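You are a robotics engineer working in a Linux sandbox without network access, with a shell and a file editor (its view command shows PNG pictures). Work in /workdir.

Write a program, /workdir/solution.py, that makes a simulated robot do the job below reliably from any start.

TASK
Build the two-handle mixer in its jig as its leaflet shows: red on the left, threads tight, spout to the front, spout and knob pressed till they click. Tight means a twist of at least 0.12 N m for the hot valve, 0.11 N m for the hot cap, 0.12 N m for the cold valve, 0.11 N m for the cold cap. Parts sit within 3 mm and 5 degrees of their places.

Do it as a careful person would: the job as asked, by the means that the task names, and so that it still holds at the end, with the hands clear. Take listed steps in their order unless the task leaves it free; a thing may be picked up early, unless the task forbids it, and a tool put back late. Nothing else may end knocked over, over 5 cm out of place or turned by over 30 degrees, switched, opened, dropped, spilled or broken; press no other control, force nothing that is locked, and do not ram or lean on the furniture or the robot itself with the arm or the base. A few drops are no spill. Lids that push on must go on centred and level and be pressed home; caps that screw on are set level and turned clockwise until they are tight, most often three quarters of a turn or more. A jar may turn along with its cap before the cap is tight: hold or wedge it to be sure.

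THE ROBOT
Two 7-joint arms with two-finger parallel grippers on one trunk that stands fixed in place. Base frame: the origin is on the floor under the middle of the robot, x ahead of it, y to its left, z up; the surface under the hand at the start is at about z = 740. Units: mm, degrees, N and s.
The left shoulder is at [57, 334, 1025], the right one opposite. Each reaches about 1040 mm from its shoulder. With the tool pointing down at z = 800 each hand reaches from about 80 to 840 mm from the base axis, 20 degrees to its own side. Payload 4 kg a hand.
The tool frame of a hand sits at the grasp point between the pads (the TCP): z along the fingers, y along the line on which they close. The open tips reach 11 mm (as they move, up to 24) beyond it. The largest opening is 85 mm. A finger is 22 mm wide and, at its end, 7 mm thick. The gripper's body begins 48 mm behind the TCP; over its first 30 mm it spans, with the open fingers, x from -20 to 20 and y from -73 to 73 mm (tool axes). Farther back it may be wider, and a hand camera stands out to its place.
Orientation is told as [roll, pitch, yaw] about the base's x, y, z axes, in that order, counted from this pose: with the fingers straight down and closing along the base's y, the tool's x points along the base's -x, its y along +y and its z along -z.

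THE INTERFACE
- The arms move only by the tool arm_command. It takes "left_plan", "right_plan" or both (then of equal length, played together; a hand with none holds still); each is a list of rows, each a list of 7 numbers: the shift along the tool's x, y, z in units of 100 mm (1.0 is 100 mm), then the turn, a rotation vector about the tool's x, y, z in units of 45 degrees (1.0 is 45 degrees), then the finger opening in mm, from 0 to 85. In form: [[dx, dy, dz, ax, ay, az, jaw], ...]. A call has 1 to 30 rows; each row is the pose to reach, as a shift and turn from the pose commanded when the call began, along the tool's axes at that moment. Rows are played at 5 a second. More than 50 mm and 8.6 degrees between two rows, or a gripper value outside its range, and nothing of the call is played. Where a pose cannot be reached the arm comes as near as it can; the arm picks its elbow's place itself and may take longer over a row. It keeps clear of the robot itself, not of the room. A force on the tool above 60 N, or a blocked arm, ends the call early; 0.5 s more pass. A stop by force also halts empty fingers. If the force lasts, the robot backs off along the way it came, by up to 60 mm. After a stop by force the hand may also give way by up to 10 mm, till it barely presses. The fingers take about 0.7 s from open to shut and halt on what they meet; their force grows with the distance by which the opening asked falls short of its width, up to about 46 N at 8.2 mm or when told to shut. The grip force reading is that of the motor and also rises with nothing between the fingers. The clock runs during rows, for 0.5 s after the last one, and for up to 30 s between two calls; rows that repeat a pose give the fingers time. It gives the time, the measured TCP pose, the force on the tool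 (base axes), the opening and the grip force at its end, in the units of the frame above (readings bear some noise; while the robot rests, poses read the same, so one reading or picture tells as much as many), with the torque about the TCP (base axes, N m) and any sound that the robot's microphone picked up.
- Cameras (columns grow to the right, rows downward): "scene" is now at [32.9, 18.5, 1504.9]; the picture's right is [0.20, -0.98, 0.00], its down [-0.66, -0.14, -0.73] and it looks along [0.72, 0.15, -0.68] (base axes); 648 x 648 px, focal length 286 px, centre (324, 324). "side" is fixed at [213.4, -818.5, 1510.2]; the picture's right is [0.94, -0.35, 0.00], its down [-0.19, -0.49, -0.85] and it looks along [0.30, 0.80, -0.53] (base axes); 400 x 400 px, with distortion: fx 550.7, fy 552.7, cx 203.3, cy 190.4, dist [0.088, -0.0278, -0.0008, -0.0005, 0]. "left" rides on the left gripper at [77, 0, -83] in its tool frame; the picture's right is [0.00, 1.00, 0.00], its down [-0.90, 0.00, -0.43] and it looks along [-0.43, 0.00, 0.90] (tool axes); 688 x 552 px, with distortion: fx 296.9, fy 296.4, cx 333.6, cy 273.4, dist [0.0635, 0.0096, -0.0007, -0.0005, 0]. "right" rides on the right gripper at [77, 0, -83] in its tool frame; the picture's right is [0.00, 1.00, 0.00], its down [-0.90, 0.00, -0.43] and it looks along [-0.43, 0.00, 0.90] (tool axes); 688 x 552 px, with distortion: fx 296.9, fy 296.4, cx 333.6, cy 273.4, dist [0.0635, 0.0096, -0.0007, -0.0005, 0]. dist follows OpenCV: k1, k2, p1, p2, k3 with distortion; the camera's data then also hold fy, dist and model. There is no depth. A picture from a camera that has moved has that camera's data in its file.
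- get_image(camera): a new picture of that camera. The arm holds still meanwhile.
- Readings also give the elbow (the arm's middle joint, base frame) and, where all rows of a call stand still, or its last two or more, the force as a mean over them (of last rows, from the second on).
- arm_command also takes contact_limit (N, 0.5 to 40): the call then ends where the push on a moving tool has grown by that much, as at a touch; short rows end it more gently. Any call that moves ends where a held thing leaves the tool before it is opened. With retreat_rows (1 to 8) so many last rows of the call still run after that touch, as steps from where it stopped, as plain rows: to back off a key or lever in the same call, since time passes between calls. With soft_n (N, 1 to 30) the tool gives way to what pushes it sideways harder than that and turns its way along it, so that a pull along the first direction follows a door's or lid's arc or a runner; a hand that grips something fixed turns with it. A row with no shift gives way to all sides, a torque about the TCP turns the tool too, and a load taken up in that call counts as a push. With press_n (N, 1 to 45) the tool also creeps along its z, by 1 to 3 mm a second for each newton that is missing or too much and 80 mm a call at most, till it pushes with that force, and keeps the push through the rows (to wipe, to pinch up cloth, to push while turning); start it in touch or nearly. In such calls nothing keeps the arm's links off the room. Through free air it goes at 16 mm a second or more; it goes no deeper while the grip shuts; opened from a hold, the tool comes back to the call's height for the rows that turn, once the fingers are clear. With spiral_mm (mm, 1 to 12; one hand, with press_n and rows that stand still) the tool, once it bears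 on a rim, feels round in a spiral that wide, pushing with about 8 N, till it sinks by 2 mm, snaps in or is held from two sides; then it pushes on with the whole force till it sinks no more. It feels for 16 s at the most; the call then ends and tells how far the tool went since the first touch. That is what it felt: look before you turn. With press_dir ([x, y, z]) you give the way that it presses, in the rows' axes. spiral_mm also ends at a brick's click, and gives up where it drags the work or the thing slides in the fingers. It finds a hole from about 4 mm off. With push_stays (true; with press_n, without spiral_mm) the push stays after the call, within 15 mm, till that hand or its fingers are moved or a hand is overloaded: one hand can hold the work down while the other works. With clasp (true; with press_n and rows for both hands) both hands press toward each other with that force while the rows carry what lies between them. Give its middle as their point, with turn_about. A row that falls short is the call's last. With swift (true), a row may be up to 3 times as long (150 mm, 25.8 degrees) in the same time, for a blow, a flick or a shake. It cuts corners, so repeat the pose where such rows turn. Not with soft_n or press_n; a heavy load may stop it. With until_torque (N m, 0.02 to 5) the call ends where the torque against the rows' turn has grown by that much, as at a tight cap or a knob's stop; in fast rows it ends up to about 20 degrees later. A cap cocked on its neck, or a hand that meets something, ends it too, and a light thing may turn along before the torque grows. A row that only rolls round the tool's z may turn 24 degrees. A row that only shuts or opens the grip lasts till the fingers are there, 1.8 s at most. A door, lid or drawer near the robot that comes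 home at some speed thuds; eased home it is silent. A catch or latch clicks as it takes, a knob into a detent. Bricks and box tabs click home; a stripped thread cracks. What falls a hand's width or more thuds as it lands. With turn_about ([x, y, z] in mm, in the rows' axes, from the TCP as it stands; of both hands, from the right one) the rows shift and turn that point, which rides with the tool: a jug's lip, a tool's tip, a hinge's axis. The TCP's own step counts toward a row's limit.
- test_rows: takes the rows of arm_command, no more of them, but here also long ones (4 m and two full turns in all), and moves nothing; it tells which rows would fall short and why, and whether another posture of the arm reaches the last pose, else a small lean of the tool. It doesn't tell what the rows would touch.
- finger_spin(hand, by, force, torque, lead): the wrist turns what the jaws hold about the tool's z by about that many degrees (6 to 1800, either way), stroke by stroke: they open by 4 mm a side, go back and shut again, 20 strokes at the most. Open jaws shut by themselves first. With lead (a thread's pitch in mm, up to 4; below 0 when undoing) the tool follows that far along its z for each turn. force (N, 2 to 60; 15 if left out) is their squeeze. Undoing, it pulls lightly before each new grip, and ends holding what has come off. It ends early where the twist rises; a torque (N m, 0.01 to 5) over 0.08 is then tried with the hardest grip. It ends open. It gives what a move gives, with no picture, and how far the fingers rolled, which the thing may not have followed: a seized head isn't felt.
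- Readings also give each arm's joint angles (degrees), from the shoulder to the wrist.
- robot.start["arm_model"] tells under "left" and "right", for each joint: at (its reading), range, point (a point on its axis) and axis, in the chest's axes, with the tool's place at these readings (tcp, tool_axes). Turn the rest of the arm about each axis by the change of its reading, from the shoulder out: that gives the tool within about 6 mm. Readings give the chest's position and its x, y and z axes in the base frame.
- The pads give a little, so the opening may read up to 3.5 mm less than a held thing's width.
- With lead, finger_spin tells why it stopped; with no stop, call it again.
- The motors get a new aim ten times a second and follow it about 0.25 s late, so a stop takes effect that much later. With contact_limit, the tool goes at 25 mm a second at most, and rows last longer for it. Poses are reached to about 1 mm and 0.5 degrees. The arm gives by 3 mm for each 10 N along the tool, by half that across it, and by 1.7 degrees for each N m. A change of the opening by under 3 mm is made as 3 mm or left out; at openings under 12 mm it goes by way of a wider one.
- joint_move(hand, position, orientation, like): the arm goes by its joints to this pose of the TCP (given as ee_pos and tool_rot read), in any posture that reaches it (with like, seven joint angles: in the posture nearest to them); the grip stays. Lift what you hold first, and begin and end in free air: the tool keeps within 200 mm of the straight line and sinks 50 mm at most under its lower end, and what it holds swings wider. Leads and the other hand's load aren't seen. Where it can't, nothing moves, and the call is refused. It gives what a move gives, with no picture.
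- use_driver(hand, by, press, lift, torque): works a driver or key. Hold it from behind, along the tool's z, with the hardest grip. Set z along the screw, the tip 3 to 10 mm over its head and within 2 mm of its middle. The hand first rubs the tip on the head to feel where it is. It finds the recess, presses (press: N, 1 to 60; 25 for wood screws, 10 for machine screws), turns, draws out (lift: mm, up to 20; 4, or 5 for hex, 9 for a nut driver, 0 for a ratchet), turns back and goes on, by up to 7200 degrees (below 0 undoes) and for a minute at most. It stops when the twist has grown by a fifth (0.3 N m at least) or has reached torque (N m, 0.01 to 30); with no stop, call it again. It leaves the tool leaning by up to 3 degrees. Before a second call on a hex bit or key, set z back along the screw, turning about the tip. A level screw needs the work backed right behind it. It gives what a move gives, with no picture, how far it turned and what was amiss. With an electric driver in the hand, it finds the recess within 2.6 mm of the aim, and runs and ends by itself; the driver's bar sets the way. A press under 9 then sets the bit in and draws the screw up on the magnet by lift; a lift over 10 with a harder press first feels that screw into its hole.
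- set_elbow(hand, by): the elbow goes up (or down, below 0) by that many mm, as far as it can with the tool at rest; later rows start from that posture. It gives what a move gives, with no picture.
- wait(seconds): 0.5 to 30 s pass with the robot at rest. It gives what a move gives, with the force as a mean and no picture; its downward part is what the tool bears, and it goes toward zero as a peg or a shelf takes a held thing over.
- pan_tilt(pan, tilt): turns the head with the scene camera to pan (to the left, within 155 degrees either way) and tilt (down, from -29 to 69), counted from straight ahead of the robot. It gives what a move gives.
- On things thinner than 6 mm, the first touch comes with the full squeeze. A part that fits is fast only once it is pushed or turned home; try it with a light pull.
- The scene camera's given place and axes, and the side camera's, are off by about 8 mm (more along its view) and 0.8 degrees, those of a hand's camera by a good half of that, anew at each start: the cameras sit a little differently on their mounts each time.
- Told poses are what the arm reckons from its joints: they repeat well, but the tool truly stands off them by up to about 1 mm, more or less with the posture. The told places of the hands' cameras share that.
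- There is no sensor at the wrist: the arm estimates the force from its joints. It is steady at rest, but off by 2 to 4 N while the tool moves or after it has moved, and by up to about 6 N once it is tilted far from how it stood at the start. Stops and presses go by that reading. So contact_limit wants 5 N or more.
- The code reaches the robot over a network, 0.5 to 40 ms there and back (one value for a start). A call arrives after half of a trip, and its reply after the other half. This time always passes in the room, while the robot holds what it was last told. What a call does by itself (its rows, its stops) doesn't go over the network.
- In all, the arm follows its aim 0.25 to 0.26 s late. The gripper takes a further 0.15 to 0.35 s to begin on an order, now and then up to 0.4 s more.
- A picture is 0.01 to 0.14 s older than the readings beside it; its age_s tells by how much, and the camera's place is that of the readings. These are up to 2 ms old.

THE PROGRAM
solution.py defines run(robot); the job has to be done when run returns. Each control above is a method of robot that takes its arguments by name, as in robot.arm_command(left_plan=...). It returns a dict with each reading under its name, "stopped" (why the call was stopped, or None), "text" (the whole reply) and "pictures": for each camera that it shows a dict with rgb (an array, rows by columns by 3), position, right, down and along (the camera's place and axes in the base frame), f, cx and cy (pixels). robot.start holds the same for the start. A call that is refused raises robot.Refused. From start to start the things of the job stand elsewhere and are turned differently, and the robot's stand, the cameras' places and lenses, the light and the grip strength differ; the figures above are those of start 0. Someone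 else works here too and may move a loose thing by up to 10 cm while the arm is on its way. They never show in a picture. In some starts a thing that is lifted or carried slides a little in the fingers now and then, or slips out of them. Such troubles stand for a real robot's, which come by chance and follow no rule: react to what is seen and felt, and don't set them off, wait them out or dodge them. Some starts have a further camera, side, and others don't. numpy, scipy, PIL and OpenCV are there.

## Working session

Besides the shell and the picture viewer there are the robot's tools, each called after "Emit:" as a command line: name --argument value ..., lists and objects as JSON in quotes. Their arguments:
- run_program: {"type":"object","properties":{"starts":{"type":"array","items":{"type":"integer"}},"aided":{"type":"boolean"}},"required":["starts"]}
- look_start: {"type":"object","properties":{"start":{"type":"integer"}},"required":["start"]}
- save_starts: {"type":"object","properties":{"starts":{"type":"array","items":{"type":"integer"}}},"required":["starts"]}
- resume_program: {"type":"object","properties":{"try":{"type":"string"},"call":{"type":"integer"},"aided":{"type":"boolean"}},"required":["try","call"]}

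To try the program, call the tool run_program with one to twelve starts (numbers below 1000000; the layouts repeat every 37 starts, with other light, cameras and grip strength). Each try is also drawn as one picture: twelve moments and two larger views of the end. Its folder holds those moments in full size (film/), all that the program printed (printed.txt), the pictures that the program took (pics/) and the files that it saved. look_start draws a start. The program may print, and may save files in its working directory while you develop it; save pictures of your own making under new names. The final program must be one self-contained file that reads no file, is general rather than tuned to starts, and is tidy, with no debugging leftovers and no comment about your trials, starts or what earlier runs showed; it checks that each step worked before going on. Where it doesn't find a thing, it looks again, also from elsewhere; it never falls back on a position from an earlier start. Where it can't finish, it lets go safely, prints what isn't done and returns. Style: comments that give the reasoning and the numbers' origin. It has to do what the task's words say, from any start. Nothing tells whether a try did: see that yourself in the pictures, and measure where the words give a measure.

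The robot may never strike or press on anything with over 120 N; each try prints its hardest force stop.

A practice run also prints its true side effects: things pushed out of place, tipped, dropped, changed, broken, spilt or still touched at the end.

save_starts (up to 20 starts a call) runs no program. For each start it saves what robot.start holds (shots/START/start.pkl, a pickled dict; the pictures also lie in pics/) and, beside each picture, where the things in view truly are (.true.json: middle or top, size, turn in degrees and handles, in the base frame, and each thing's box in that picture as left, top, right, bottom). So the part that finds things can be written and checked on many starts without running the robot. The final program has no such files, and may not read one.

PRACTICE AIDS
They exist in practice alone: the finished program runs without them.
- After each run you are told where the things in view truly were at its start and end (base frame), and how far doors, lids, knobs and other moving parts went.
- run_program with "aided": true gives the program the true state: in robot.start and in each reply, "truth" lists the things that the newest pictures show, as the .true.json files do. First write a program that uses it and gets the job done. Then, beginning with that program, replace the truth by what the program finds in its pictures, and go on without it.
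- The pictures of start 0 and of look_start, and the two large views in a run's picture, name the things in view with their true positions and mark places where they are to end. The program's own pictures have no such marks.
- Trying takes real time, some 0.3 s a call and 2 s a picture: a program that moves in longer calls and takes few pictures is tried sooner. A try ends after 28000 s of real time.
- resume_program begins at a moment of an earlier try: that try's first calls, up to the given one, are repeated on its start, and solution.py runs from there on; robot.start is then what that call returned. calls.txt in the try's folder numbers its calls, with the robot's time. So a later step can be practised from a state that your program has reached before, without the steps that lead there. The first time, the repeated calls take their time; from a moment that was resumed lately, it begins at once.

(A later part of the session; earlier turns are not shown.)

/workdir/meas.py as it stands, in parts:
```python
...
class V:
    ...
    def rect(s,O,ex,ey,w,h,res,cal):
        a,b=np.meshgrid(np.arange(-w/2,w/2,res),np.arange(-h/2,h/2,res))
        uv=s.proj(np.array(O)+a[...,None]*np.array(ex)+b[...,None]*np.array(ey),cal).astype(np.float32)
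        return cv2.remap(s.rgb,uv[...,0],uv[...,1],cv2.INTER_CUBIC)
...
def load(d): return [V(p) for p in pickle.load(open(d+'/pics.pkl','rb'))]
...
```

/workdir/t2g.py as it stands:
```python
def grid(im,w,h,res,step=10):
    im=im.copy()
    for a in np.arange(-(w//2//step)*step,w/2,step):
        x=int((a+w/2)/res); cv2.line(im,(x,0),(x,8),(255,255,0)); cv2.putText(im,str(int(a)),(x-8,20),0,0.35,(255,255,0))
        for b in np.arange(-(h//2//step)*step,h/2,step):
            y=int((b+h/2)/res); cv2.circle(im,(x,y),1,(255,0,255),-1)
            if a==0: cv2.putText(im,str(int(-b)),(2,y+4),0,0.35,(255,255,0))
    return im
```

Emit:
resume_program --try "runs/006_start0" --call 15 --aided true

```text
start 0: the program ran to its end; ended at 134 s after 53 calls; force stops 0; side effects: tap cold is still touched; picture: runs/007_start0/film.png
truly, at the start (base frame, mm): bell shroud middle [541.0, 354.0, 769.0], turned 29.0 degrees; cross handle middle [662.0, 324.0, 760.0], turned -21.0 degrees; bell shroud middle [585.0, -65.0, 769.0], turned -90.0 degrees; cross handle middle [675.0, -10.0, 760.0], turned -90.0 degrees; spout ring middle [737.0, 458.0, 758.0], turned 95.0 degrees; waste rod middle [780.0, 0.0, 797.0], turned -90.0 degrees; hot valve middle [538.0, 21.0, 761.0], turned -121.0 degrees; hot cap middle [628.0, 449.0, 757.0], turned -171.0 degrees; cold valve middle [585.0, 10.0, 784.0], turned -90.0 degrees; cold cap middle [585.0, -140.0, 757.0], turned -90.0 degrees; swan spout middle [789.0, 337.0, 834.0], turned -179.0 degrees; rod knob middle [680.0, -110.0, 760.0], turned -90.0 degrees; tap body middle [657.0, 150.0, 793.0], turned -90.0 degrees; tap board middle [690.0, 150.0, 763.0], turned -90.0 degrees
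truly, at the end (base frame, mm): bell shroud middle [541.0, 354.0, 769.0], turned 29.0 degrees; cross handle middle [662.0, 324.0, 760.0], turned -21.0 degrees; bell shroud middle [585.0, -65.0, 769.0], turned -90.0 degrees; cross handle middle [675.0, -10.0, 760.0], turned -90.0 degrees; spout ring middle [737.0, 458.0, 758.0], turned 95.0 degrees; waste rod middle [780.0, 0.0, 797.0], turned -90.0 degrees; hot valve middle [538.0, 21.0, 761.0], turned -118.0 degrees; hot cap middle [628.0, 449.0, 757.0], turned -171.0 degrees; cold valve middle [650.0, 99.0, 843.0], turned -79.0 degrees; cold cap middle [585.0, -140.0, 757.0], turned -90.0 degrees; swan spout middle [790.0, 337.0, 834.0], turned -179.0 degrees; rod knob middle [680.0, -110.0, 760.0], turned -90.0 degrees; tap body middle [657.0, 150.0, 793.0], turned -90.0 degrees; tap board middle [690.0, 150.0, 763.0], turned -90.0 degrees; mixer leaflet middle [960.0, 150.0, 873.0], turned -90.0 degrees
[649.6  98.6 849.5] [0.1 0.  0.1]
free [np.float64(0.1), np.float64(0.09), np.float64(0.1), np.float64(0.08), np.float64(0.08)]
grip t 85.4 p [649.5  98.8 849. ] rot [0.2, 0.1, -50.7] F [-1.5 -0.2  0.2] T [-0.1   0.02  0.07] gap 22.4 gf 45.3 stop None | []
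168 -50.7 0.08 0.2 22.4 -79.0    ; 156 -50.7 0.09 0.2 22.4 -79.0    ; 144 -50.7 0.08 0.2 22.4 -79.0    ; 132 -50.7 0.08 0.1 22.4 -79.0    ; 120 120.1 -0.11 -1.9 22.1 91.0    ; 108 108.3 0.02 -0.2 22.1 79.0    ; 96 96.1 0.03 -1.8 22.1 67.0    ; 84 84.3 0.03 -0.7 22.1 55.0    ; 80 80.1 0.03 -1.2 22.1 51.0    ; 76 76.1 0.07 -0.3 22.1 47.0    ; 72 72.1 0.02 0.0 22.1 43.0    ; 68 67.9 0.03 0.3 22.1 39.0    ; 64 64.3 0.02 0.0 22.1 35.0    ; 60 60.1 0.01 -0.6 22.1 31.0    ; 56 55.9 0.02 1.0 22.1 27.0    ; 52 52.2 -0.01 -0.8 22.1 23.0    ; 48 48.1 0.0 1.6 22.1 19.0    ; 44 44.1 -0.05 0.6 22.1 15.0    ; 40 40.1 -0.02 -0.3 22.1 11.0    ; 36 36.3 -0.07 -0.4 22.1 7.0    ; 32 32.1 -0.13 -0.4 22.1 3.0    ; 28 28.2 -0.06 -1.3 22.1 -1.0    ; 24 24.3 -0.08 -1.7 22.1 -5.0    ; 20 20.1 -0.18 0.7 22.1 -9.0    ; 16 16.2 -0.18 -0.2 22.1 -13.0    ; 12 12.3 -0.07 -1.0 22.1 -17.0    ; 8 8.1 -0.03 0.9 22.1 -21.0    ; 4 4.3 -0.01 -0.6 22.1 -25.0    ; 0 0.1 -0.01 -0.3 22.1 -29.0    ; -4 -4.0 0.01 -0.4 22.1 -33.0    ; -8 -8.0 0.07 0.0 22.1 -37.0    ; -12 -11.8 -0.01 0.6 22.1 -41.0    ; -16 -15.8 -0.04 1.0 22.1 -45.0    ; -20 -19.9 -0.06 0.4 22.1 -49.0    ; -24 -23.7 -0.03 -0.1 22.1 -53.0    ; -28 -27.7 0.02 -0.7 22.1 -57.0    ; -32 -31.8 0.1 0.6 22.1 -61.0    ; -36 -35.9 0.04 0.9 22.1 -65.0    ; -40 -39.7 -0.06 1.3 22.1 -69.0    ; -44 -43.7 -0.07 -2.1 22.1 -73.0    ; -48 -47.6 -0.01 -2.7 22.1 -77.0    ; -52 -50.3 -0.09 -2.0 22.1 -79.0    ; -56 -50.3 -0.07 -0.4 22.1 -79.0    ; -60 -50.3 -0.08 0.1 22.1 -79.0    ; -64 -50.3 -0.08 0.3 22.1 -79.0    ;
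```

```bash
cd /workdir; cat > lib0.py <<'E'
import numpy as np, pickle
from scipy.spatial.transform import Rotation as Rot
R0=np.diag([-1.,1.,-1.])
def rpy(r,p,y): return Rot.from_euler('xyz',[r,p,y],degrees=True).as_matrix()@R0
def to_rpy(R): return Rot.from_matrix(R@R0.T).as_euler('xyz',degrees=True)
def rv(axis,deg): return Rot.from_rotvec(np.array(axis,float)*np.radians(deg)).as_matrix()
def wrap(a): return (a+180)%360-180
class Arm:
    def __init__(s,bot,name):
        s.bot=bot; s.name=name; s.jaw=min(85.,s.gap) if bot.last[name+'_grip_force']<10 else 0.; s.S=np.array([57,334 if name=='left' else -334,1025.])
    p=property(lambda s:np.array(s.bot.last[s.name+'_ee_pos'],float))
    R=property(lambda s:rpy(*s.bot.last[s.name+'_tool_rot']))
    F=property(lambda s:np.array(s.bot.last[s.name+'_ft_force'],float))
    T=property(lambda s:np.array(s.bot.last[s.name+'_torque'],float))
    gap=property(lambda s:s.bot.last[s.name+'_finger_gap'])
    q=property(lambda s:s.bot.last[s.name+'_joint angles'])
    def notes(s):
        return [l[:110] for l in s.bot.last['text'].split('\n') if not l.startswith(('left_','right_','time_s','chest','head pan')) and 'joints allow' not in l]
    def show(s,tag=''):
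        L=s.bot.last
        print(tag,'t',L['time_s'],s.p,L[s.name+'_tool_rot'],'F',s.F,'Tz',s.T[2],'gap',s.gap,'q7',s.q[6],s.notes() or '')
    def rows(s,rows,**kw):
        for i in range(0,len(rows),30):
            ch=rows[i:i+30]
            if i: d0,R_=rows[i-1]; ch=[(R_.T@(d-d0),R_.T@R) for d,R in ch]
            r=s.bot.call('arm_command',**{s.name+'_plan':[[float(x) for x in (*(d/100),*(Rot.from_matrix(R).as_rotvec(degrees=True)/45),s.jaw)] for d,R in ch]},**kw)
            if r['stopped']: break
        return r
    def az(s,p,R):
        w=p-309*R[:,2]-s.S; return np.degrees(np.arctan2(w[1],w[0]))
    def go(s,p=None,R=None,jaw=None,step=45,astep=8,hold=0,fine=0,**kw):
        p0,Ra=s.p,s.R
        p=p0 if p is None else np.array(p,float); R=Ra if R is None else R
        if jaw is not None: s.jaw=jaw
        D=Ra.T@R; z=D[:,2]; ax=np.cross([0,0,1],z); sw=np.degrees(np.arctan2(np.linalg.norm(ax),z[2])); ax=ax/(np.linalg.norm(ax)+1e-12)
        Tw=rv(ax,sw).T@D; tw=np.degrees(np.arctan2(Tw[1,0],Tw[0,0]))
        sg=1 if s.name=='left' else -1
        end=sg*s.q[6]+tw+s.az(p,R)-s.az(p0,Ra)
        if abs(end)>180 and abs(tw)>30: tw-=360*np.sign(end)
        n=int(max(1,np.ceil(np.linalg.norm(p-p0)/step),np.ceil(np.hypot(sw,tw)/astep)))
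        d=Ra.T@(p-p0)
        rows=[(d*k/n,rv(ax,sw*k/n)@rv([0,0,1],tw*k/n)) for k in range(1,n+1)]
        if abs(tw)>170:
            h=n//2; s.rows(rows[:h]); d0,R_=rows[h-1]; rows=[(R_.T@(a-d0),R_.T@b) for a,b in rows[h:]]
        r=s.rows(rows+rows[-1:]*hold,**kw)
        for i in range(fine):
            if np.linalg.norm(s.p-p)<0.3: break
            s.go(p,R)
        return r
    def shift(s,d=(0,0,0),turn=0,jaw=None,step=45,astep=8,hold=0,about=None,**kw):
        # base-frame shift and a turn about the vertical (through `about`), from the commanded pose
        if jaw is not None: s.jaw=jaw
        R=s.R; d=np.array(d,float); n=int(max(1,np.ceil(np.linalg.norm(d)/step),np.ceil(abs(turn)/astep)))
        c=np.zeros(3) if about is None else s.p-np.array(about)
        rows=[]
        for k in range(1,n+1):
            Q=rv([0,0,1],turn*k/n); rows.append((R.T@(d*k/n+Q@c-c),R.T@Q@R))
        return s.rows(rows+rows[-1:]*hold,**kw)
    def grip(s,jaw): return s.shift(jaw=jaw)
    def spin(s,**kw):
        r=s.bot.call('finger_spin',hand=s.name,**kw); s.jaw=s.gap; return r
    def look(s,name=None,cam=None):
        cam=cam or s.name
        r=s.bot.call('get_image',camera=cam); pic=r['pictures'][cam]
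        s.bot.pics.append(dict(pic,truth=r.get('truth'),tp=s.p,tR=s.R,name=name,hand=s.name,gap=s.gap))
        return pic
class Bot:
    def __init__(s,robot):
        s.robot=robot; s.last=dict(robot.start); s.pics=[]
        s.L=Arm(s,'left'); s.R=Arm(s,'right')
    def call(s,f,**kw):
        r=getattr(s.robot,f)(**kw); s.last.update(r); return r
    def save(s,fn='pics.pkl'): pickle.dump(s.pics,open(fn,'wb'))
    def tr(s,name,near=None):
        T=[t for t in s.last.get('truth') or [] if t['name']==name]
        if near is not None: T=sorted(T,key=lambda t:np.linalg.norm(np.array(t['centre'][:2])-near[:2]))[:1]
        return [(t['centre'],t['yaw'],t['tilt']) for t in T]
def reach(w): return 11-43.5+np.sqrt(57.15**2-(37.06-(85-w)/2)**2)
np.set_printoptions(precision=2,suppress=True,legacy='1.25')
E
cat > ex1.py <<'E'
def run(robot):
    b=Bot(robot); L,R=b.L,b.R
    p=np.array([650,99,849.])
    L.go(p,rpy(0,0,90),jaw=34); L.show('a'); L.go(p,rpy(0,0,240),fine=3); L.show('b'); print(L.q,b.last['left_elbow'])
    L.grip(0); L.show('grip')
    L.shift(turn=-280,d=(0,0,-1.1)); L.show('turned')
    L.grip(34); L.shift(turn=120); L.go(L.p*[0,0,1]+[650,99,0],fine=3); L.grip(0); L.show('regrip')
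    for i in range(44):
        r=L.shift(turn=-3)
        print(round(to_rpy(L.R)[2],1),L.T[2],L.F[2],L.gap,b.tr('cold valve')[0][1],L.notes() or '',end=' ; ')
E
cat lib0.py ex1.py > solution.py
```

```text
(no output)
```

Emit:
resume_program --try "runs/006_start0" --call 15 --aided true

```text
start 0: the program ran to its end; ended at 139 s after 59 calls; force stops 0; side effects: tap cold is still touched; picture: runs/008_start0/film.png
truly, at the start (base frame, mm): bell shroud middle [541.0, 354.0, 769.0], turned 29.0 degrees; cross handle middle [662.0, 324.0, 760.0], turned -21.0 degrees; bell shroud middle [585.0, -65.0, 769.0], turned -90.0 degrees; cross handle middle [675.0, -10.0, 760.0], turned -90.0 degrees; spout ring middle [737.0, 458.0, 758.0], turned 95.0 degrees; waste rod middle [780.0, 0.0, 797.0], turned -90.0 degrees; hot valve middle [538.0, 21.0, 761.0], turned -121.0 degrees; hot cap middle [628.0, 449.0, 757.0], turned -171.0 degrees; cold valve middle [585.0, 10.0, 784.0], turned -90.0 degrees; cold cap middle [585.0, -140.0, 757.0], turned -90.0 degrees; swan spout middle [789.0, 337.0, 834.0], turned -179.0 degrees; rod knob middle [680.0, -110.0, 760.0], turned -90.0 degrees; tap body middle [657.0, 150.0, 793.0], turned -90.0 degrees; tap board middle [690.0, 150.0, 763.0], turned -90.0 degrees
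truly, at the end (base frame, mm): bell shroud middle [541.0, 354.0, 769.0], turned 29.0 degrees; cross handle middle [662.0, 324.0, 760.0], turned -21.0 degrees; bell shroud middle [585.0, -65.0, 769.0], turned -90.0 degrees; cross handle middle [675.0, -10.0, 760.0], turned -90.0 degrees; waste rod middle [780.0, 0.0, 797.0], turned -90.0 degrees; hot valve middle [538.0, 21.0, 761.0], turned -118.0 degrees; hot cap middle [628.0, 449.0, 757.0], turned -171.0 degrees; cold valve middle [650.0, 99.0, 842.0], turned -90.0 degrees; cold cap middle [585.0, -140.0, 757.0], turned -90.0 degrees; swan spout middle [789.0, 337.0, 834.0], turned -179.0 degrees; rod knob middle [680.0, -110.0, 760.0], turned -90.0 degrees; tap body middle [657.0, 150.0, 793.0], turned -90.0 degrees; tap board middle [690.0, 150.0, 763.0], turned -90.0 degrees; mixer leaflet middle [960.0, 150.0, 873.0], turned -90.0 degrees
a t 79.7 [650.6  98.7 849.2] [-0.2, -0.1, 90.0] F [-0.9  0.6 -1.5] Tz 0.0 gap 32.8 q7 60.2 
b t 86.2 [650.4  99.1 849.8] [0.2, -0.1, -119.8] F [-1.4  0.5 -0.9] Tz -0.09 gap 32.8 q7 -73.9 
[27.6, 54.2, 15.4, 57.7, -13.4, 69.6, -73.9] [366.1, 176.0, 1270.0]
grip t 87.6 [650.2  99.4 849.9] [-0.2, 0.3, -119.8] F [-2.5  1.1 -0.5] Tz -0.1 gap 22.1 q7 -74.3 
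turned t 95.8 [649.3  99.5 848.6] [-0.3, 0.3, -39.9] F [-4.5  0.  -0.3] Tz -0.04 gap 22.1 q7 175.4 
regrip t 105.4 [649.9  99.7 848. ] [-0.7, 0.4, 80.5] F [-1.1 -0.1  0.5] Tz 0.05 gap 22.1 q7 63.9 
77.5 -0.03 1.9 22.1 -13.0  ; 74.3 -0.08 -0.9 22.1 -16.0  ; 71.4 -0.04 0.5 22.1 -19.0  ; 68.4 -0.01 -0.3 22.1 -22.0  ; 65.3 0.06 0.4 22.1 -25.0  ; 62.5 0.04 -0.8 22.1 -28.0  ; 59.4 0.05 0.1 22.1 -31.0  ; 56.4 0.08 -1.0 22.1 -34.0  ; 53.4 0.03 -1.4 22.1 -37.0  ; 50.6 0.0 -0.3 22.1 -40.0  ; 47.3 0.01 -0.3 22.1 -43.0  ; 44.2 -0.02 -2.0 22.1 -46.0  ; 41.4 -0.07 -0.4 22.1 -49.0  ; 38.3 -0.13 -1.0 22.1 -52.0  ; 35.3 -0.15 -1.1 22.1 -55.0  ; 32.5 -0.09 -0.7 22.1 -58.0  ; 29.4 -0.02 1.2 22.1 -61.0  ; 26.3 0.06 0.8 22.1 -64.0  ; 23.3 0.05 0.0 22.1 -67.0  ; 20.4 0.04 0.3 22.1 -70.0  ; 17.7 0.17 -0.7 22.1 -72.0  ; 14.7 0.2 0.0 22.1 -75.0  ; 11.5 0.2 0.2 22.1 -78.0  ; 8.8 0.13 0.4 22.1 -81.0  ; 5.8 0.18 -1.1 22.1 -84.0  ; 2.7 0.17 -0.4 22.1 -87.0  ; -0.1 0.17 -1.6 22.1 -90.0  ; -2.3 0.83 -0.6 22.4 -91.0  ; -5.0 0.94 -0.8 22.7 -91.0  ; -8.4 0.76 0.3 23.7 -91.0  ; -11.6 0.63 1.4 24.0 -91.0  ; -14.7 0.65 -1.7 24.3 -91.0  ; -17.4 0.53 -0.1 24.8 -91.0  ; -20.7 0.53 -0.5 24.8 -91.0  ; -23.7 0.55 -0.2 25.3 -91.0  ; -27.0 0.46 0.2 25.3 -91.0  ; -30.0 0.41 -1.1 25.3 -91.0  ; -33.3 0.36 -0.8 25.3 -91.0  ; -36.5 0.18 -0.1 25.3 -90.0  ; -39.5 0.11 0.0 25.3 -90.0  ; -42.4 0.03 0.4 24.8 -90.0  ; -45.6 0.0 -0.3 24.3 -90.0  ; -48.5 -0.14 0.4 24.0 -90.0  ; -51.1 -0.13 -0.2 23.7 -90.0  ;
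```

```bash
cd /workdir; tail -3 runs/008_start0/calls.txt; cat > ex1.py <<'E'
def run(robot):
    b=Bot(robot); L,R=b.L,b.R
    L.grip(40); L.shift((0,0,120))
    L.go([450,200,1000],rpy(0,0,180),jaw=85)
    R.go([450,-130,1080],rpy(0,-50,90)); R.show()
    R.look('hand'); b.pics[-1]['o']=(L.p,L.R)
    L.go([450,200,1000],rpy(0,0,90)); R.look('hand'); b.pics[-1]['o']=(L.p,L.R)
    L.grip(22); R.look('hand'); b.pics[-1]['o']=(L.p,L.R)
    R.go([400,-400,1066],rpy(0,0,180))
    P=np.array([650,99,0.])
    # shroud
    Q=rpy(0,0,90)
    L.go([585,-65,900],Q,jaw=56); L.go([585,-65,772+23],Q,fine=2); L.grip(0); L.show('shroud grip'); see(L,'bell shroud')
    L.shift((0,0,140)); L.go(P+[0,0,930],Q); L.go(P+[0,0,880],Q,fine=2); see(L,'bell shroud')
    L.shift((0,0,-40),contact_limit=8); L.show('shroud down'); L.grip(52); see(L,'bell shroud'); L.shift((0,0,80))
    # handle
    Q=rpy(0,0,135)
    L.go([675,-10,930],Q,jaw=56); L.go([675,-10,755+24],Q,fine=2); L.grip(0); L.show('handle grip'); see(L,'cross handle')
    L.shift((0,0,140)); L.go(P+[0,0,920],Q); L.go(P+[0,0,910],Q,fine=2); see(L,'cross handle')
    L.shift((0,0,-50),contact_limit=8); L.show('handle down'); L.grip(52); see(L,'cross handle'); L.shift((0,0,80))
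    # cap
    Q=rpy(0,0,180)
    L.go([585,-140,900],Q,jaw=40); L.go([585,-140,754+24.4],Q,fine=2); L.grip(0); L.show('cap grip'); see(L,'cold cap')
    L.shift((0,0,140)); L.go(P+[0,0,920],Q); L.go(P+[0,0,910],Q,fine=2); see(L,'cold cap')
    L.shift((0,0,-30),contact_limit=8); L.show('cap down'); see(L,'cold cap')
    b.save()
def see(A,name):
    A.look(name); print('   truth',A.bot.tr(name,A.p))
E
cat lib0.py ex1.py > solution.py
```

```text
72 136.1 s arm_command
73 136.9 s arm_command
74 138.7 s arm_command
```

Emit:
resume_program --try "runs/008_start0" --call 59 --aided true

```text
start 0: the program ran to its end; ended at 203 s after 58 calls; force stops 0; side effects: tap cap cold is still touched; picture: runs/009_start0/film.png
truly, at the start (base frame, mm): bell shroud middle [541.0, 354.0, 769.0], turned 29.0 degrees; cross handle middle [662.0, 324.0, 760.0], turned -21.0 degrees; bell shroud middle [585.0, -65.0, 769.0], turned -90.0 degrees; cross handle middle [675.0, -10.0, 760.0], turned -90.0 degrees; spout ring middle [737.0, 458.0, 758.0], turned 95.0 degrees; waste rod middle [780.0, 0.0, 797.0], turned -90.0 degrees; hot valve middle [538.0, 21.0, 761.0], turned -121.0 degrees; hot cap middle [628.0, 449.0, 757.0], turned -171.0 degrees; cold valve middle [585.0, 10.0, 784.0], turned -90.0 degrees; cold cap middle [585.0, -140.0, 757.0], turned -90.0 degrees; swan spout middle [789.0, 337.0, 834.0], turned -179.0 degrees; rod knob middle [680.0, -110.0, 760.0], turned -90.0 degrees; tap body middle [657.0, 150.0, 793.0], turned -90.0 degrees; tap board middle [690.0, 150.0, 763.0], turned -90.0 degrees
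truly, at the end (base frame, mm): bell shroud middle [541.0, 354.0, 769.0], turned 29.0 degrees; cross handle middle [662.0, 324.0, 760.0], turned -21.0 degrees; bell shroud middle [650.0, 99.0, 825.0], turned -90.0 degrees; cross handle middle [649.0, 99.0, 856.0], turned -91.0 degrees; spout ring middle [737.0, 458.0, 758.0], turned 95.0 degrees; waste rod middle [780.0, 0.0, 797.0], turned -90.0 degrees; hot valve middle [538.0, 21.0, 761.0], turned -118.0 degrees; hot cap middle [628.0, 449.0, 757.0], turned -171.0 degrees; cold cap middle [651.0, 99.0, 881.0], turned -90.0 degrees; swan spout middle [789.0, 337.0, 834.0], turned -179.0 degrees; rod knob middle [680.0, -110.0, 760.0], turned -90.0 degrees; tap body middle [657.0, 150.0, 793.0], turned -90.0 degrees; tap board middle [690.0, 150.0, 763.0], turned -90.0 degrees; mixer leaflet middle [960.0, 150.0, 873.0], turned -90.0 degrees
 t 142.8 [ 449.5 -129.6 1080.5] [0.1, -50.0, 89.8] F [ 1.1  0.9 -0.4] Tz 0.06 gap 85.1 q7 -70.7 
shroud grip t 159.0 [584.7 -65.1 794.4] [0.0, 0.0, 89.6] F [ 1.   0.7 -0.1] Tz 0.0 gap 39.7 q7 42.4 
   truth [([585.0, -65.0, 769.0], -90.0, 0)]
   truth [([651.0, 99.0, 855.0], -90.0, 0)]
shroud down t 167.9 [649.7  99.1 850.3] [-0.1, 0.2, 89.9] F [-1.1  1.6  0.8] Tz 0.0 gap 39.7 q7 56.8 ['stopped in row 1 (left hand): the force on the tool changed by as much as was asked; the commanded pose now li']
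   truth [([650.0, 99.0, 825.0], -90.0, 0)]
handle grip t 176.3 [674.7 -10.1 778.6] [0.1, -0.1, 135.0] F [-0.6 -1.4 -0.6] Tz -0.18 gap 32.3 q7 11.3 
   truth [([675.0, -10.0, 760.0], -90.0, 0)]
   truth [([650.0, 100.0, 892.0], -90.0, 0)]
handle down t 183.9 [649.6  98.8 874.7] [0.3, -0.2, 135.0] F [-2.1 -0.7  0.9] Tz 0.14 gap 32.3 q7 15.5 ['stopped in row 2 (left hand): the force on the tool changed by as much as was asked; the commanded pose now li']
   truth [([649.0, 99.0, 856.0], -91.0, 0)]
cap grip t 194.1 [ 584.2 -140.2  778.4] [0.4, 0.2, 179.9] F [-1.2  2.7 -0.9] Tz -0.06 gap 24.0 q7 -44.1 
   truth [([585.0, -140.0, 758.0], -90.0, 0)]
   truth [([651.0, 99.0, 889.0], -90.0, 1)]
cap down t 203.2 [649.9  98.7 902. ] [0.1, -0.5, 179.9] F [-0.7  0.9  0.6] Tz -0.04 gap 24.0 q7 -25.2 ['stopped in row 1 (left hand): the force on the tool changed by as much as was asked; the commanded pose now li']
   truth [([651.0, 99.0, 881.0], -90.0, 1)]
```

```bash
cd /workdir; tail -4 runs/009_start0/calls.txt; cat > t2.py <<'E'
from meas import *
exec(open('t2g.py').read())
Vs=load('runs/009_start0'); cal=np.r_[-1.2,0.87,-1.51,0.66,0.1,-0.41,0,0,0,0]
ims=[]
for v,ax in zip(Vs[:3],(0,1,1)):
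    p,R=v.p['o']; ex=R[:,ax]*np.sign(R[0,ax]); print(ex,R[:,ax])
    ims.append(grid(v.rect(p+[0,0,100],ex,[0,0,-1],260,280,0.5,cal),260,280,0.5,20))
cv2.imwrite('v/a.png',np.hstack(ims)[...,::-1])
cv2.imwrite('v/b.png',np.hstack([cv2.resize(v.rgb[200:500,220:450][::-1,::-1],None,fx=1.15,fy=1.15) for v in [Vs[i] for i in (3,4,6,7,9,11)]])[...,::-1])
E
python3 t2.py
```

```text
114 201.7 s arm_command
115 201.8 s get_image
116 203.2 s arm_command
117 203.2 s get_image
[ 1. -0.  0.] [ 1. -0.  0.]
[ 1.   -0.   -0.01] [-1.    0.    0.01]
[ 1.   -0.   -0.01] [-1.    0.    0.01]
```

View /workdir/v/a.png

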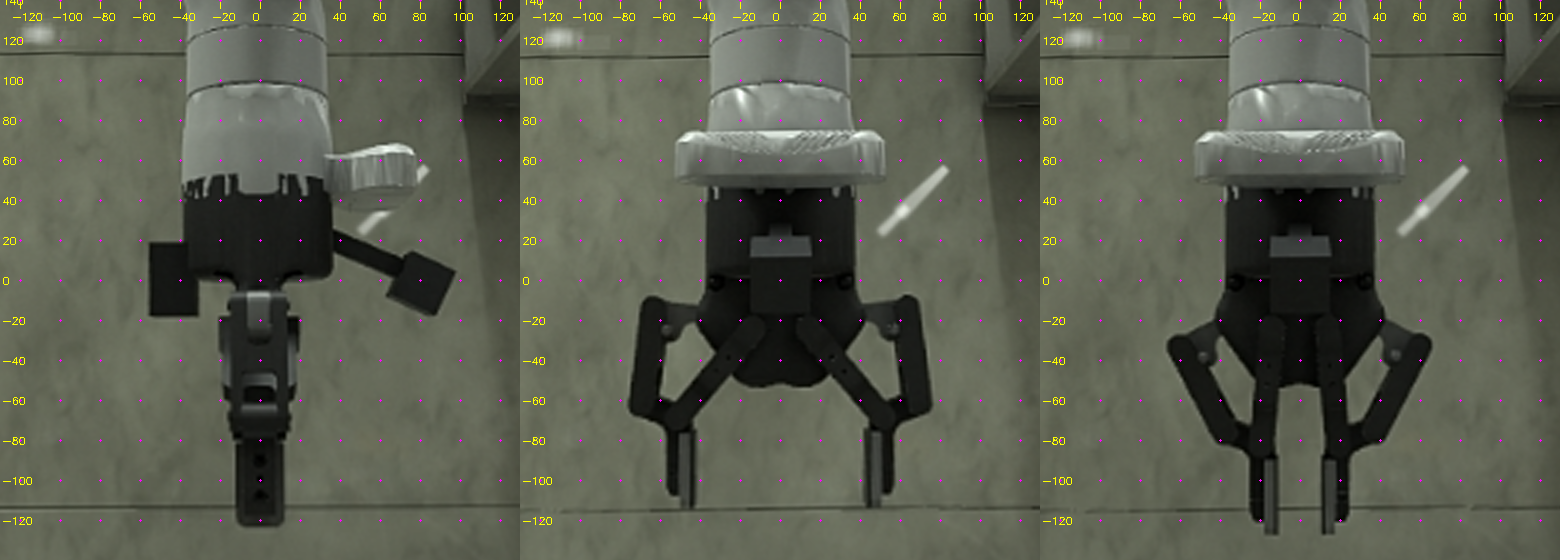

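View /workdir/v/b.png

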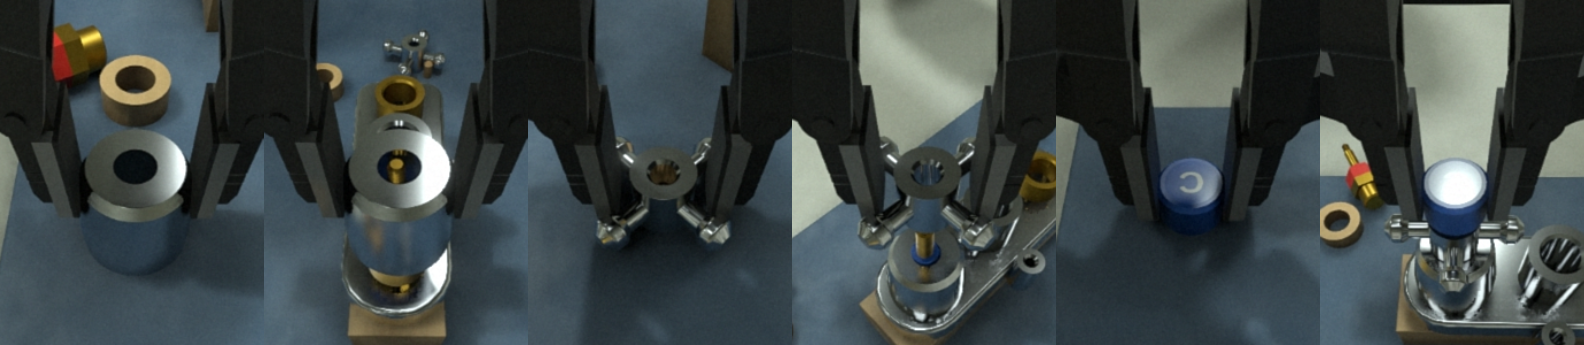

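```bash
cd /workdir; cat > ex1.py <<'E'
def run(robot):
    b=Bot(robot); L,R=b.L,b.R
    P=np.array([650,99,0.])
    for k in range(9):
        L.grip(32); L.go(P+[0,0,b.tr('cold cap')[0][0][2]+21],rpy(0,0,270),fine=2); L.grip(0)
        T=[]
        for i in range(8):
            L.shift((0,0,-1.25*30/360),turn=-30,astep=10); T.append(L.T[2])
            if L.T[2]>0.4: break
        print(k,L.p,T,L.F,b.tr('cold cap'),b.tr('cross handle',L.p),L.notes())
        if L.T[2]>0.4: break
    for i in range(20):
        r=L.shift(turn=-3)
        print(round(to_rpy(L.R)[2],1),L.T[2],L.F[2],L.gap,b.tr('cold cap')[0][1],L.notes() or '',end=' ; ')
    print(b.tr('cold cap'),b.tr('cross handle',L.p))
E
cat lib0.py ex1.py > solution.py
```

```text
(no output)
```

Emit:
resume_program --try "runs/009_start0" --call 117 --aided true

```text
start 0: the program ran to its end; ended at 309 s after 87 calls; force stops 0; side effects: tap cap cold is still touched; picture: runs/010_start0/film.png
truly, at the start (base frame, mm): bell shroud middle [541.0, 354.0, 769.0], turned 29.0 degrees; cross handle middle [662.0, 324.0, 760.0], turned -21.0 degrees; bell shroud middle [585.0, -65.0, 769.0], turned -90.0 degrees; cross handle middle [675.0, -10.0, 760.0], turned -90.0 degrees; spout ring middle [737.0, 458.0, 758.0], turned 95.0 degrees; waste rod middle [780.0, 0.0, 797.0], turned -90.0 degrees; hot valve middle [538.0, 21.0, 761.0], turned -121.0 degrees; hot cap middle [628.0, 449.0, 757.0], turned -171.0 degrees; cold valve middle [585.0, 10.0, 784.0], turned -90.0 degrees; cold cap middle [585.0, -140.0, 757.0], turned -90.0 degrees; swan spout middle [789.0, 337.0, 834.0], turned -179.0 degrees; rod knob middle [680.0, -110.0, 760.0], turned -90.0 degrees; tap body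 middle [657.0, 150.0, 793.0], turned -90.0 degrees; tap board middle [690.0, 150.0, 763.0], turned -90.0 degrees
truly, at the end (base frame, mm): bell shroud middle [541.0, 354.0, 769.0], turned 29.0 degrees; cross handle middle [662.0, 324.0, 760.0], turned -21.0 degrees; bell shroud middle [650.0, 99.0, 825.0], turned -90.0 degrees; cross handle middle [650.0, 99.0, 856.0], turned -90.0 degrees; spout ring middle [737.0, 458.0, 758.0], turned 95.0 degrees; waste rod middle [780.0, 0.0, 797.0], turned -90.0 degrees; hot valve middle [538.0, 21.0, 761.0], turned -118.0 degrees; hot cap middle [628.0, 449.0, 757.0], turned -171.0 degrees; cold cap middle [650.0, 99.0, 874.0], turned -124.0 degrees; swan spout middle [789.0, 337.0, 834.0], turned -179.0 degrees; rod knob middle [680.0, -110.0, 760.0], turned -90.0 degrees; tap body middle [657.0, 150.0, 793.0], turned -90.0 degrees; tap board middle [690.0, 150.0, 763.0], turned -90.0 degrees; mixer leaflet middle [960.0, 150.0, 873.0], turned -90.0 degrees
0 [649.5  98.6 897.8] [-0.12, -0.02, 0.02, -0.02, -0.14, -0.16, -0.12, 0.02] [0.3 0.4 3. ] [([650.0, 99.0, 876.0], 29.0, 0)] [([649.0, 99.0, 856.0], -90.0, 0)] []
1 [649.7  98.4 896.6] [-0.03, -0.07, -0.19, -0.04, 0.0, 0.01, -0.09, 0.04] [-3.7 -1.5  0. ] [([651.0, 99.0, 875.0], 149.0, 0)] [([650.0, 99.0, 856.0], -90.0, 0)] []
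2 [648.5  98.5 896. ] [-0.06, -0.09, -0.05, -0.12, -0.06, -0.13, 0.0, -0.06] [-1.  -3.   0.2] [([650.0, 99.0, 875.0], -91.0, 0)] [([649.0, 99.0, 856.0], -90.0, 0)] []
3 [649.2  98.7 895.5] [-0.04, -0.07, -0.11, -0.15, -0.17, -0.11, -0.13, -0.13] [-4.1  0.7  3.8] [([650.0, 99.0, 874.0], 29.0, 0)] [([650.0, 99.0, 856.0], -90.0, 0)] []
4 [649.3  98.3 894.1] [-0.12, -0.09, -0.1, 0.07, 0.19, 0.54] [-3.8 -0.4 -1.2] [([650.0, 99.0, 874.0], -121.0, 0)] [([649.0, 99.0, 856.0], -90.0, 0)] []
87.5 0.49 -0.3 23.7 -123.0  ; 84.4 0.52 -0.7 23.7 -123.0  ; 81.4 0.49 -0.2 23.7 -123.0  ; 78.4 0.31 -1.2 24.0 -123.0  ; 75.4 0.32 0.3 24.0 -123.0  ; 72.3 0.25 -0.6 24.0 -123.0  ; 69.4 0.17 0.3 24.0 -123.0  ; 66.3 0.2 -0.3 23.7 -123.0  ; 63.0 0.26 0.2 23.7 -123.0  ; 60.2 0.15 -0.1 23.7 -123.0  ; 57.3 0.37 -0.3 24.0 -123.0  ; 54.4 0.39 0.0 23.7 -124.0  ; 51.7 0.44 -0.4 23.7 -124.0  ; 48.5 0.36 0.5 23.7 -124.0  ; 45.5 0.43 -0.2 23.7 -124.0  ; 42.6 0.33 0.1 24.0 -124.0  ; 39.5 0.28 0.0 24.0 -124.0  ; 36.4 0.22 0.4 24.0 -124.0  ; 33.3 0.27 -1.9 24.0 -124.0  ; 30.1 0.19 -0.6 23.7 -124.0  ; [([650.0, 99.0, 874.0], -124.0, 0)] [([650.0, 99.0, 856.0], -90.0, 0)]
```

```bash
cd /workdir; tail -1 runs/010_start0/calls.txt; cat > ex1.py <<'E'
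def tcp(pt,Q,w,deep): return np.array(pt,float)-Q[:,2]*(reach(w)-deep)
def run(robot):
    b=Bot(robot); L,R=b.L,b.R
    L.grip(32); L.shift((0,0,100))
    # rod by its collar, leaning 22 degrees
    Q=rpy(0,22,155); print(Q[:,2])
    g=tcp([780,0,833.5],Q,10,9)
    L.go(g+[0,0,90],Q,jaw=30); L.go(g,Q,fine=2); L.grip(0); L.show('rod grip'); see(L,'waste rod')
    L.shift((0,0,125)); Q2=rpy(0,22,180)
    g=tcp([685,150,818+83.5+4],Q2,10,9)
    L.go(g+[0,0,50],Q2); L.go(g,Q2,fine=2); see(L,'waste rod')
    L.shift((0,0,-60),contact_limit=6); L.show('rod down'); L.grip(25); see(L,'waste rod'); L.shift((0,0,60))
    top=b.tr('waste rod')[0][0][2]+47.5
    Q=rpy(0,12,145); g=tcp([680,-110,760],Q,15,5)
    L.go(g+[0,0,190],Q,jaw=35); L.go(g,Q,fine=2); L.grip(0); L.show('knob grip'); see(L,'rod knob')
    L.shift((0,0,190)); Q2=rpy(0,12,180); g=tcp([685,150,top+10+3],Q2,15,5)
    L.go(g+[0,0,30],Q2); L.go(g,Q2,fine=2); see(L,'rod knob')
    for i in range(18):
        L.shift((0,0,-1.5)); print(L.p[2],L.F[2],b.tr('rod knob')[0][0][2],L.notes() or '',end=' ; ')
        if L.F[2]>30: break
    print(); L.grip(25); L.shift((0,0,60)); see(L,'rod knob'); print(b.tr('waste rod'))
    # ring, diagonal
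    Q=rpy(0,0,135); g=tcp([737,458,758],Q,42,4)
    L.go(g+[0,0,220],Q,jaw=56); L.go(g,Q,fine=2); L.grip(0); L.show('ring grip'); see(L,'spout ring')
    L.shift((0,0,220)); Q=rpy(0,0,132); g=tcp([650,150,880],Q,42,4); L.go(g+[0,0,100],Q); L.go(g,Q,fine=2); see(L,'spout ring')
    L.shift((0,0,-75),contact_limit=6); L.show('ring down'); L.grip(48); see(L,'spout ring'); L.shift((0,0,140)); print(b.tr('cross handle',L.p))
    # spout
    L.go([700,300,1000],rpy(0,0,180),jaw=85); see(L,'swan spout'); L.go([700,300,900],rpy(0,-30,0)); see(L,'swan spout'); L.go([700,300,1000],rpy(0,0,0))
    Q=rpy(0,0,90); Q=rv([1,0,0],-3)@Q; Q=rv([0,1,0],0)@Q
    print(robot.test_rows(left_plan=[[-0.9,0,0.5,0,0,0,40]])['text'][-300:])
    b.save()
def see(A,name):
    A.look(name); print('   truth',A.bot.tr(name,A.p))
E
cat lib0.py ex1.py > solution.py
```

```text
204 308.8 s arm_command
```

Emit:
resume_program --try "runs/010_start0" --call 190 --aided true

```text
start 0: the program ran to its end; ended at 385 s after 73 calls; force stops 0; side effects: none; picture: runs/011_start0/film.png
truly, at the start (base frame, mm): bell shroud middle [541.0, 354.0, 769.0], turned 29.0 degrees; cross handle middle [662.0, 324.0, 760.0], turned -21.0 degrees; bell shroud middle [585.0, -65.0, 769.0], turned -90.0 degrees; cross handle middle [675.0, -10.0, 760.0], turned -90.0 degrees; spout ring middle [737.0, 458.0, 758.0], turned 95.0 degrees; waste rod middle [780.0, 0.0, 797.0], turned -90.0 degrees; hot valve middle [538.0, 21.0, 761.0], turned -121.0 degrees; hot cap middle [628.0, 449.0, 757.0], turned -171.0 degrees; cold valve middle [585.0, 10.0, 784.0], turned -90.0 degrees; cold cap middle [585.0, -140.0, 757.0], turned -90.0 degrees; swan spout middle [789.0, 337.0, 834.0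], turned -179.0 degrees; rod knob middle [680.0, -110.0, 760.0], turned -90.0 degrees; tap body middle [657.0, 150.0, 793.0], turned -90.0 degrees; tap board middle [690.0, 150.0, 763.0], turned -90.0 degrees
truly, at the end (base frame, mm): bell shroud middle [541.0, 354.0, 769.0], turned 29.0 degrees; cross handle middle [662.0, 324.0, 760.0], turned -21.0 degrees; bell shroud middle [650.0, 99.0, 825.0], turned -90.0 degrees; cross handle middle [650.0, 99.0, 856.0], turned -90.0 degrees; spout ring middle [651.0, 150.0, 814.0], turned 93.0 degrees; waste rod middle [685.0, 151.0, 837.0], turned -64.0 degrees; hot valve middle [538.0, 21.0, 761.0], turned -118.0 degrees; hot cap middle [628.0, 449.0, 757.0], turned -171.0 degrees; cold cap middle [650.0, 99.0, 874.0], turned -123.0 degrees; swan spout middle [784.0, 336.0, 834.0], turned -174.0 degrees; rod knob middle [735.0, 10.0, 757.0], turned -95.0 degrees; tap body middle [657.0, 150.0, 793.0], turned -90.0 degrees; tap board middle [690.0, 150.0, 763.0], turned -90.0 degrees; mixer leaflet middle [960.0, 150.0, 873.0], turned -90.0 degrees
[ 0.34 -0.16 -0.93]
rod grip t 308.7 [775.2   3.4 848.3] [-0.5, 22.0, 154.5] F [-0.7  2.  -1.5] Tz -0.16 gap 9.9 q7 -6.8 
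   truth [([780.0, 1.0, 798.0], -90.0, 1)]
   truth [([685.0, 149.0, 869.0], -64.0, 2)]
rod down t 317.6 [679.2 149.7 887.2] [0.2, 22.1, 179.7] F [1.3 1.1 2.1] Tz -0.09 gap 9.6 q7 -32.9 ['stopped in row 2 (left hand): the force on the tool changed by as much as was asked; the commanded pose now li']
   truth [([684.0, 151.0, 837.0], -63.0, 2)]
knob grip t 328.3 [ 676.8 -107.4  779.7] [-0.2, 12.2, 145.3] F [-0.6 -0.5 -0.6] Tz -0.05 gap 14.7 q7 -5.8 
   truth [([681.0, -109.0, 760.0], -91.0, 0)]
   truth [([735.0, 10.0, 757.0], -95.0, 90)]
915.5 -0.6 757.0  ; 913.8 -0.6 757.0  ; 912.6 -1.0 757.0  ; 910.2 -0.7 757.0  ; 909.4 -0.6 757.0  ; 907.9 -0.3 757.0  ; 907.5 3.1 757.0  ; 907.6 3.4 757.0  ; 907.7 5.1 757.0  ; 907.7 8.4 757.0  ; 907.8 10.5 757.0  ; 907.5 12.0 757.0  ; 907.3 14.3 757.0  ; 907.3 15.9 757.0  ; 907.4 18.2 757.0  ; 907.3 19.0 757.0  ; 907.3 21.6 757.0  ; 907.3 22.4 757.0  ; 
   truth [([735.0, 10.0, 757.0], -95.0, 90)]
[([685.0, 151.0, 837.0], -64.0, 2)]
ring grip t 359.7 [736.6 457.6 777.3] [-0.1, 0.3, 134.9] F [-1.5  2.4  3.1] Tz -0.1 gap 41.6 q7 52.4 
   truth [([737.0, 458.0, 758.0], 95.0, 0)]
   truth [([651.0, 150.0, 879.0], 93.0, 0)]
ring down t 371.4 [650.2 149.6 833.2] [-0.1, 0.3, 132.2] F [-2.1  2.1 -0.3] Tz 0.03 gap 41.6 q7 26.8 ['stopped in row 2 (left hand): the force on the tool changed by as much as was asked; the commanded pose now li']
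   truth [([651.0, 150.0, 814.0], 93.0, 0)]
[([650.0, 99.0, 856.0], -90.0, 0)]
   truth [([784.0, 336.0, 834.0], -174.0, 3)]
   truth [([784.0, 336.0, 834.0], -174.0, 3)]
left hand would fall short: row 1 (row 1: joint 7 at its end (1 is at the shoulder); short by 50.0 mm and 0.0 degrees; no clear posture reaches the last pose from here; it does with the tool turned by [21.0, -21.0, 0.0] degrees about the base axes)
```

```bash
cd /workdir; grep -n "" runs/011_start0/calls.txt | sed -n '203,222p' | cut -d: -f2 | tr '\n' ';'; cat > t2.py <<'E'
from meas import *
Vs=load('runs/011_start0')
for v in Vs: print(v.p['name'],v.p['gap'],[(t['centre'],t['yaw']) for t in v.p['truth'] if t['name']=='swan spout'])
cv2.imwrite('v/b.png',np.hstack([cv2.resize(v.rgb[170:500,230:440][::-1,::-1],None,fx=1.08,fy=1.08) for v in [Vs[i] for i in (0,1,3,4,5,7,8)]])[...,::-1])
E
python3 t2.py
```

```text
203 315.3 s arm_command;204 315.3 s get_image;205 317.6 s arm_command;206 318.7 s arm_command;207 318.8 s get_image;208 319.8 s arm_command;209 322.2 s arm_command;210 324.8 s arm_command;211 326.3 s arm_command;212 327.0 s arm_command;213 328.3 s arm_command;214 328.4 s get_image;215 330.3 s arm_command;216 332.2 s arm_command;217 333.9 s arm_command;218 335.4 s arm_command;219 336.1 s arm_command;220 336.2 s get_image;221 336.9 s arm_command;222 337.6 s arm_command;waste rod 9.9 [([789.0, 337.0, 834.0], -179.0)]
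waste rod 9.9 [([789.0, 337.0, 834.0], -179.0)]
waste rod 25.3 [([789.0, 337.0, 834.0], -179.0)]
rod knob 14.7 [([789.0, 337.0, 834.0], -179.0)]
rod knob 0.0 [([789.0, 337.0, 834.0], -179.0)]
rod knob 24.8 [([789.0, 337.0, 834.0], -179.0)]
spout ring 41.6 [([785.0, 336.0, 834.0], -175.0)]
spout ring 41.6 [([784.0, 336.0, 834.0], -174.0)]
spout ring 47.7 [([784.0, 336.0, 834.0], -174.0)]
swan spout 85.1 [([784.0, 336.0, 834.0], -174.0)]
swan spout 85.1 [([784.0, 336.0, 834.0], -174.0)]
```

View /workdir/v/b.png

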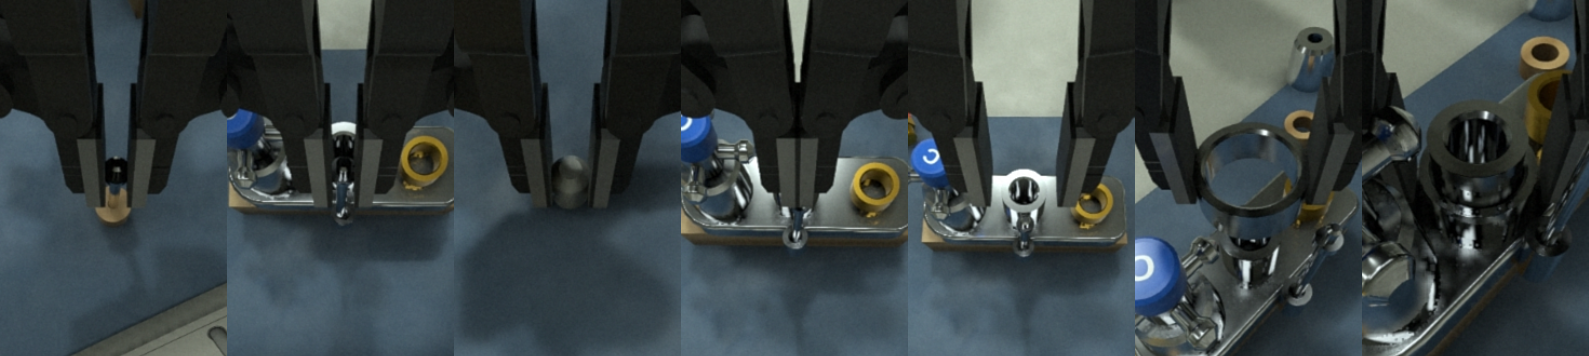

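```bash
cd /workdir; cat > ex1.py <<'E'
def tcp(pt,Q,w,deep): return np.array(pt,float)-Q[:,2]*(reach(w)-deep)
def run(robot):
    b=Bot(robot); L,R=b.L,b.R
    L.shift((0,0,190)); L.show(); print(b.tr('rod knob'))
    Q2=rpy(0,12,180); g=tcp([685,150,884.5+10+3],Q2,15,5)
    r=L.go(g+[0,0,30],Q2); L.show(); print(b.tr('rod knob')); print(r['stopped'], [k for k in r if not k.startswith(('left','right'))])
    L.go(g,Q2); L.show(); print(b.tr('rod knob'))
E
cat lib0.py ex1.py > solution.py
```

```text
(no output)
```

Emit:
resume_program --try "runs/011_start0" --call 214 --aided true

```text
start 0: the program ran to its end; ended at 335 s after 3 calls; force stops 0; side effects: tap knob is still touched; picture: runs/012_start0/film.png
truly, at the start (base frame, mm): bell shroud middle [541.0, 354.0, 769.0], turned 29.0 degrees; cross handle middle [662.0, 324.0, 760.0], turned -21.0 degrees; bell shroud middle [585.0, -65.0, 769.0], turned -90.0 degrees; cross handle middle [675.0, -10.0, 760.0], turned -90.0 degrees; spout ring middle [737.0, 458.0, 758.0], turned 95.0 degrees; waste rod middle [780.0, 0.0, 797.0], turned -90.0 degrees; hot valve middle [538.0, 21.0, 761.0], turned -121.0 degrees; hot cap middle [628.0, 449.0, 757.0], turned -171.0 degrees; cold valve middle [585.0, 10.0, 784.0], turned -90.0 degrees; cold cap middle [585.0, -140.0, 757.0], turned -90.0 degrees; swan spout middle [789.0, 337.0, 834.0], turned -179.0 degrees; rod knob middle [680.0, -110.0, 760.0], turned -90.0 degrees; tap body middle [657.0, 150.0, 793.0], turned -90.0 degrees; tap board middle [690.0, 150.0, 763.0], turned -90.0 degrees
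truly, at the end (base frame, mm): bell shroud middle [541.0, 354.0, 769.0], turned 29.0 degrees; cross handle middle [662.0, 324.0, 760.0], turned -21.0 degrees; bell shroud middle [650.0, 99.0, 825.0], turned -90.0 degrees; cross handle middle [649.0, 99.0, 856.0], turned -90.0 degrees; spout ring middle [737.0, 458.0, 758.0], turned 95.0 degrees; waste rod middle [684.0, 151.0, 837.0], turned -63.0 degrees; hot valve middle [538.0, 21.0, 761.0], turned -118.0 degrees; hot cap middle [628.0, 449.0, 757.0], turned -171.0 degrees; cold cap middle [650.0, 99.0, 874.0], turned -123.0 degrees; swan spout middle [789.0, 337.0, 834.0], turned -179.0 degrees; rod knob middle [685.0, 150.0, 898.0], turned -56.0 degrees; tap body middle [657.0, 150.0, 793.0], turned -90.0 degrees; tap board middle [690.0, 150.0, 763.0], turned -90.0 degrees; mixer leaflet middle [960.0, 150.0, 873.0], turned -90.0 degrees
 t 330.3 [ 677.  -107.7  970.1] [-0.3, 12.1, 145.2] F [-1.8  0.  -0.4] Tz 0.12 gap 14.7 q7 -0.9 
[([681.0, -110.0, 951.0], -91.0, 0)]
 t 333.5 [681.1 148.8 945.4] [0.0, 11.8, 180.0] F [-0.6  1.   0.7] Tz 0.01 gap 14.7 q7 -23.0 
[([685.0, 149.0, 926.0], -56.0, 0)]
None ['stopped', 'text', 'time_s', 'chest position', 'chest axes', 'head pan, tilt', 'truth', 'pictures']
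 t 334.9 [680.6 150.  917.5] [0.0, 11.9, 180.0] F [-1.2 -0.2 -0.2] Tz -0.03 gap 14.7 q7 -23.5 
[([685.0, 150.0, 898.0], -56.0, 0)]
```

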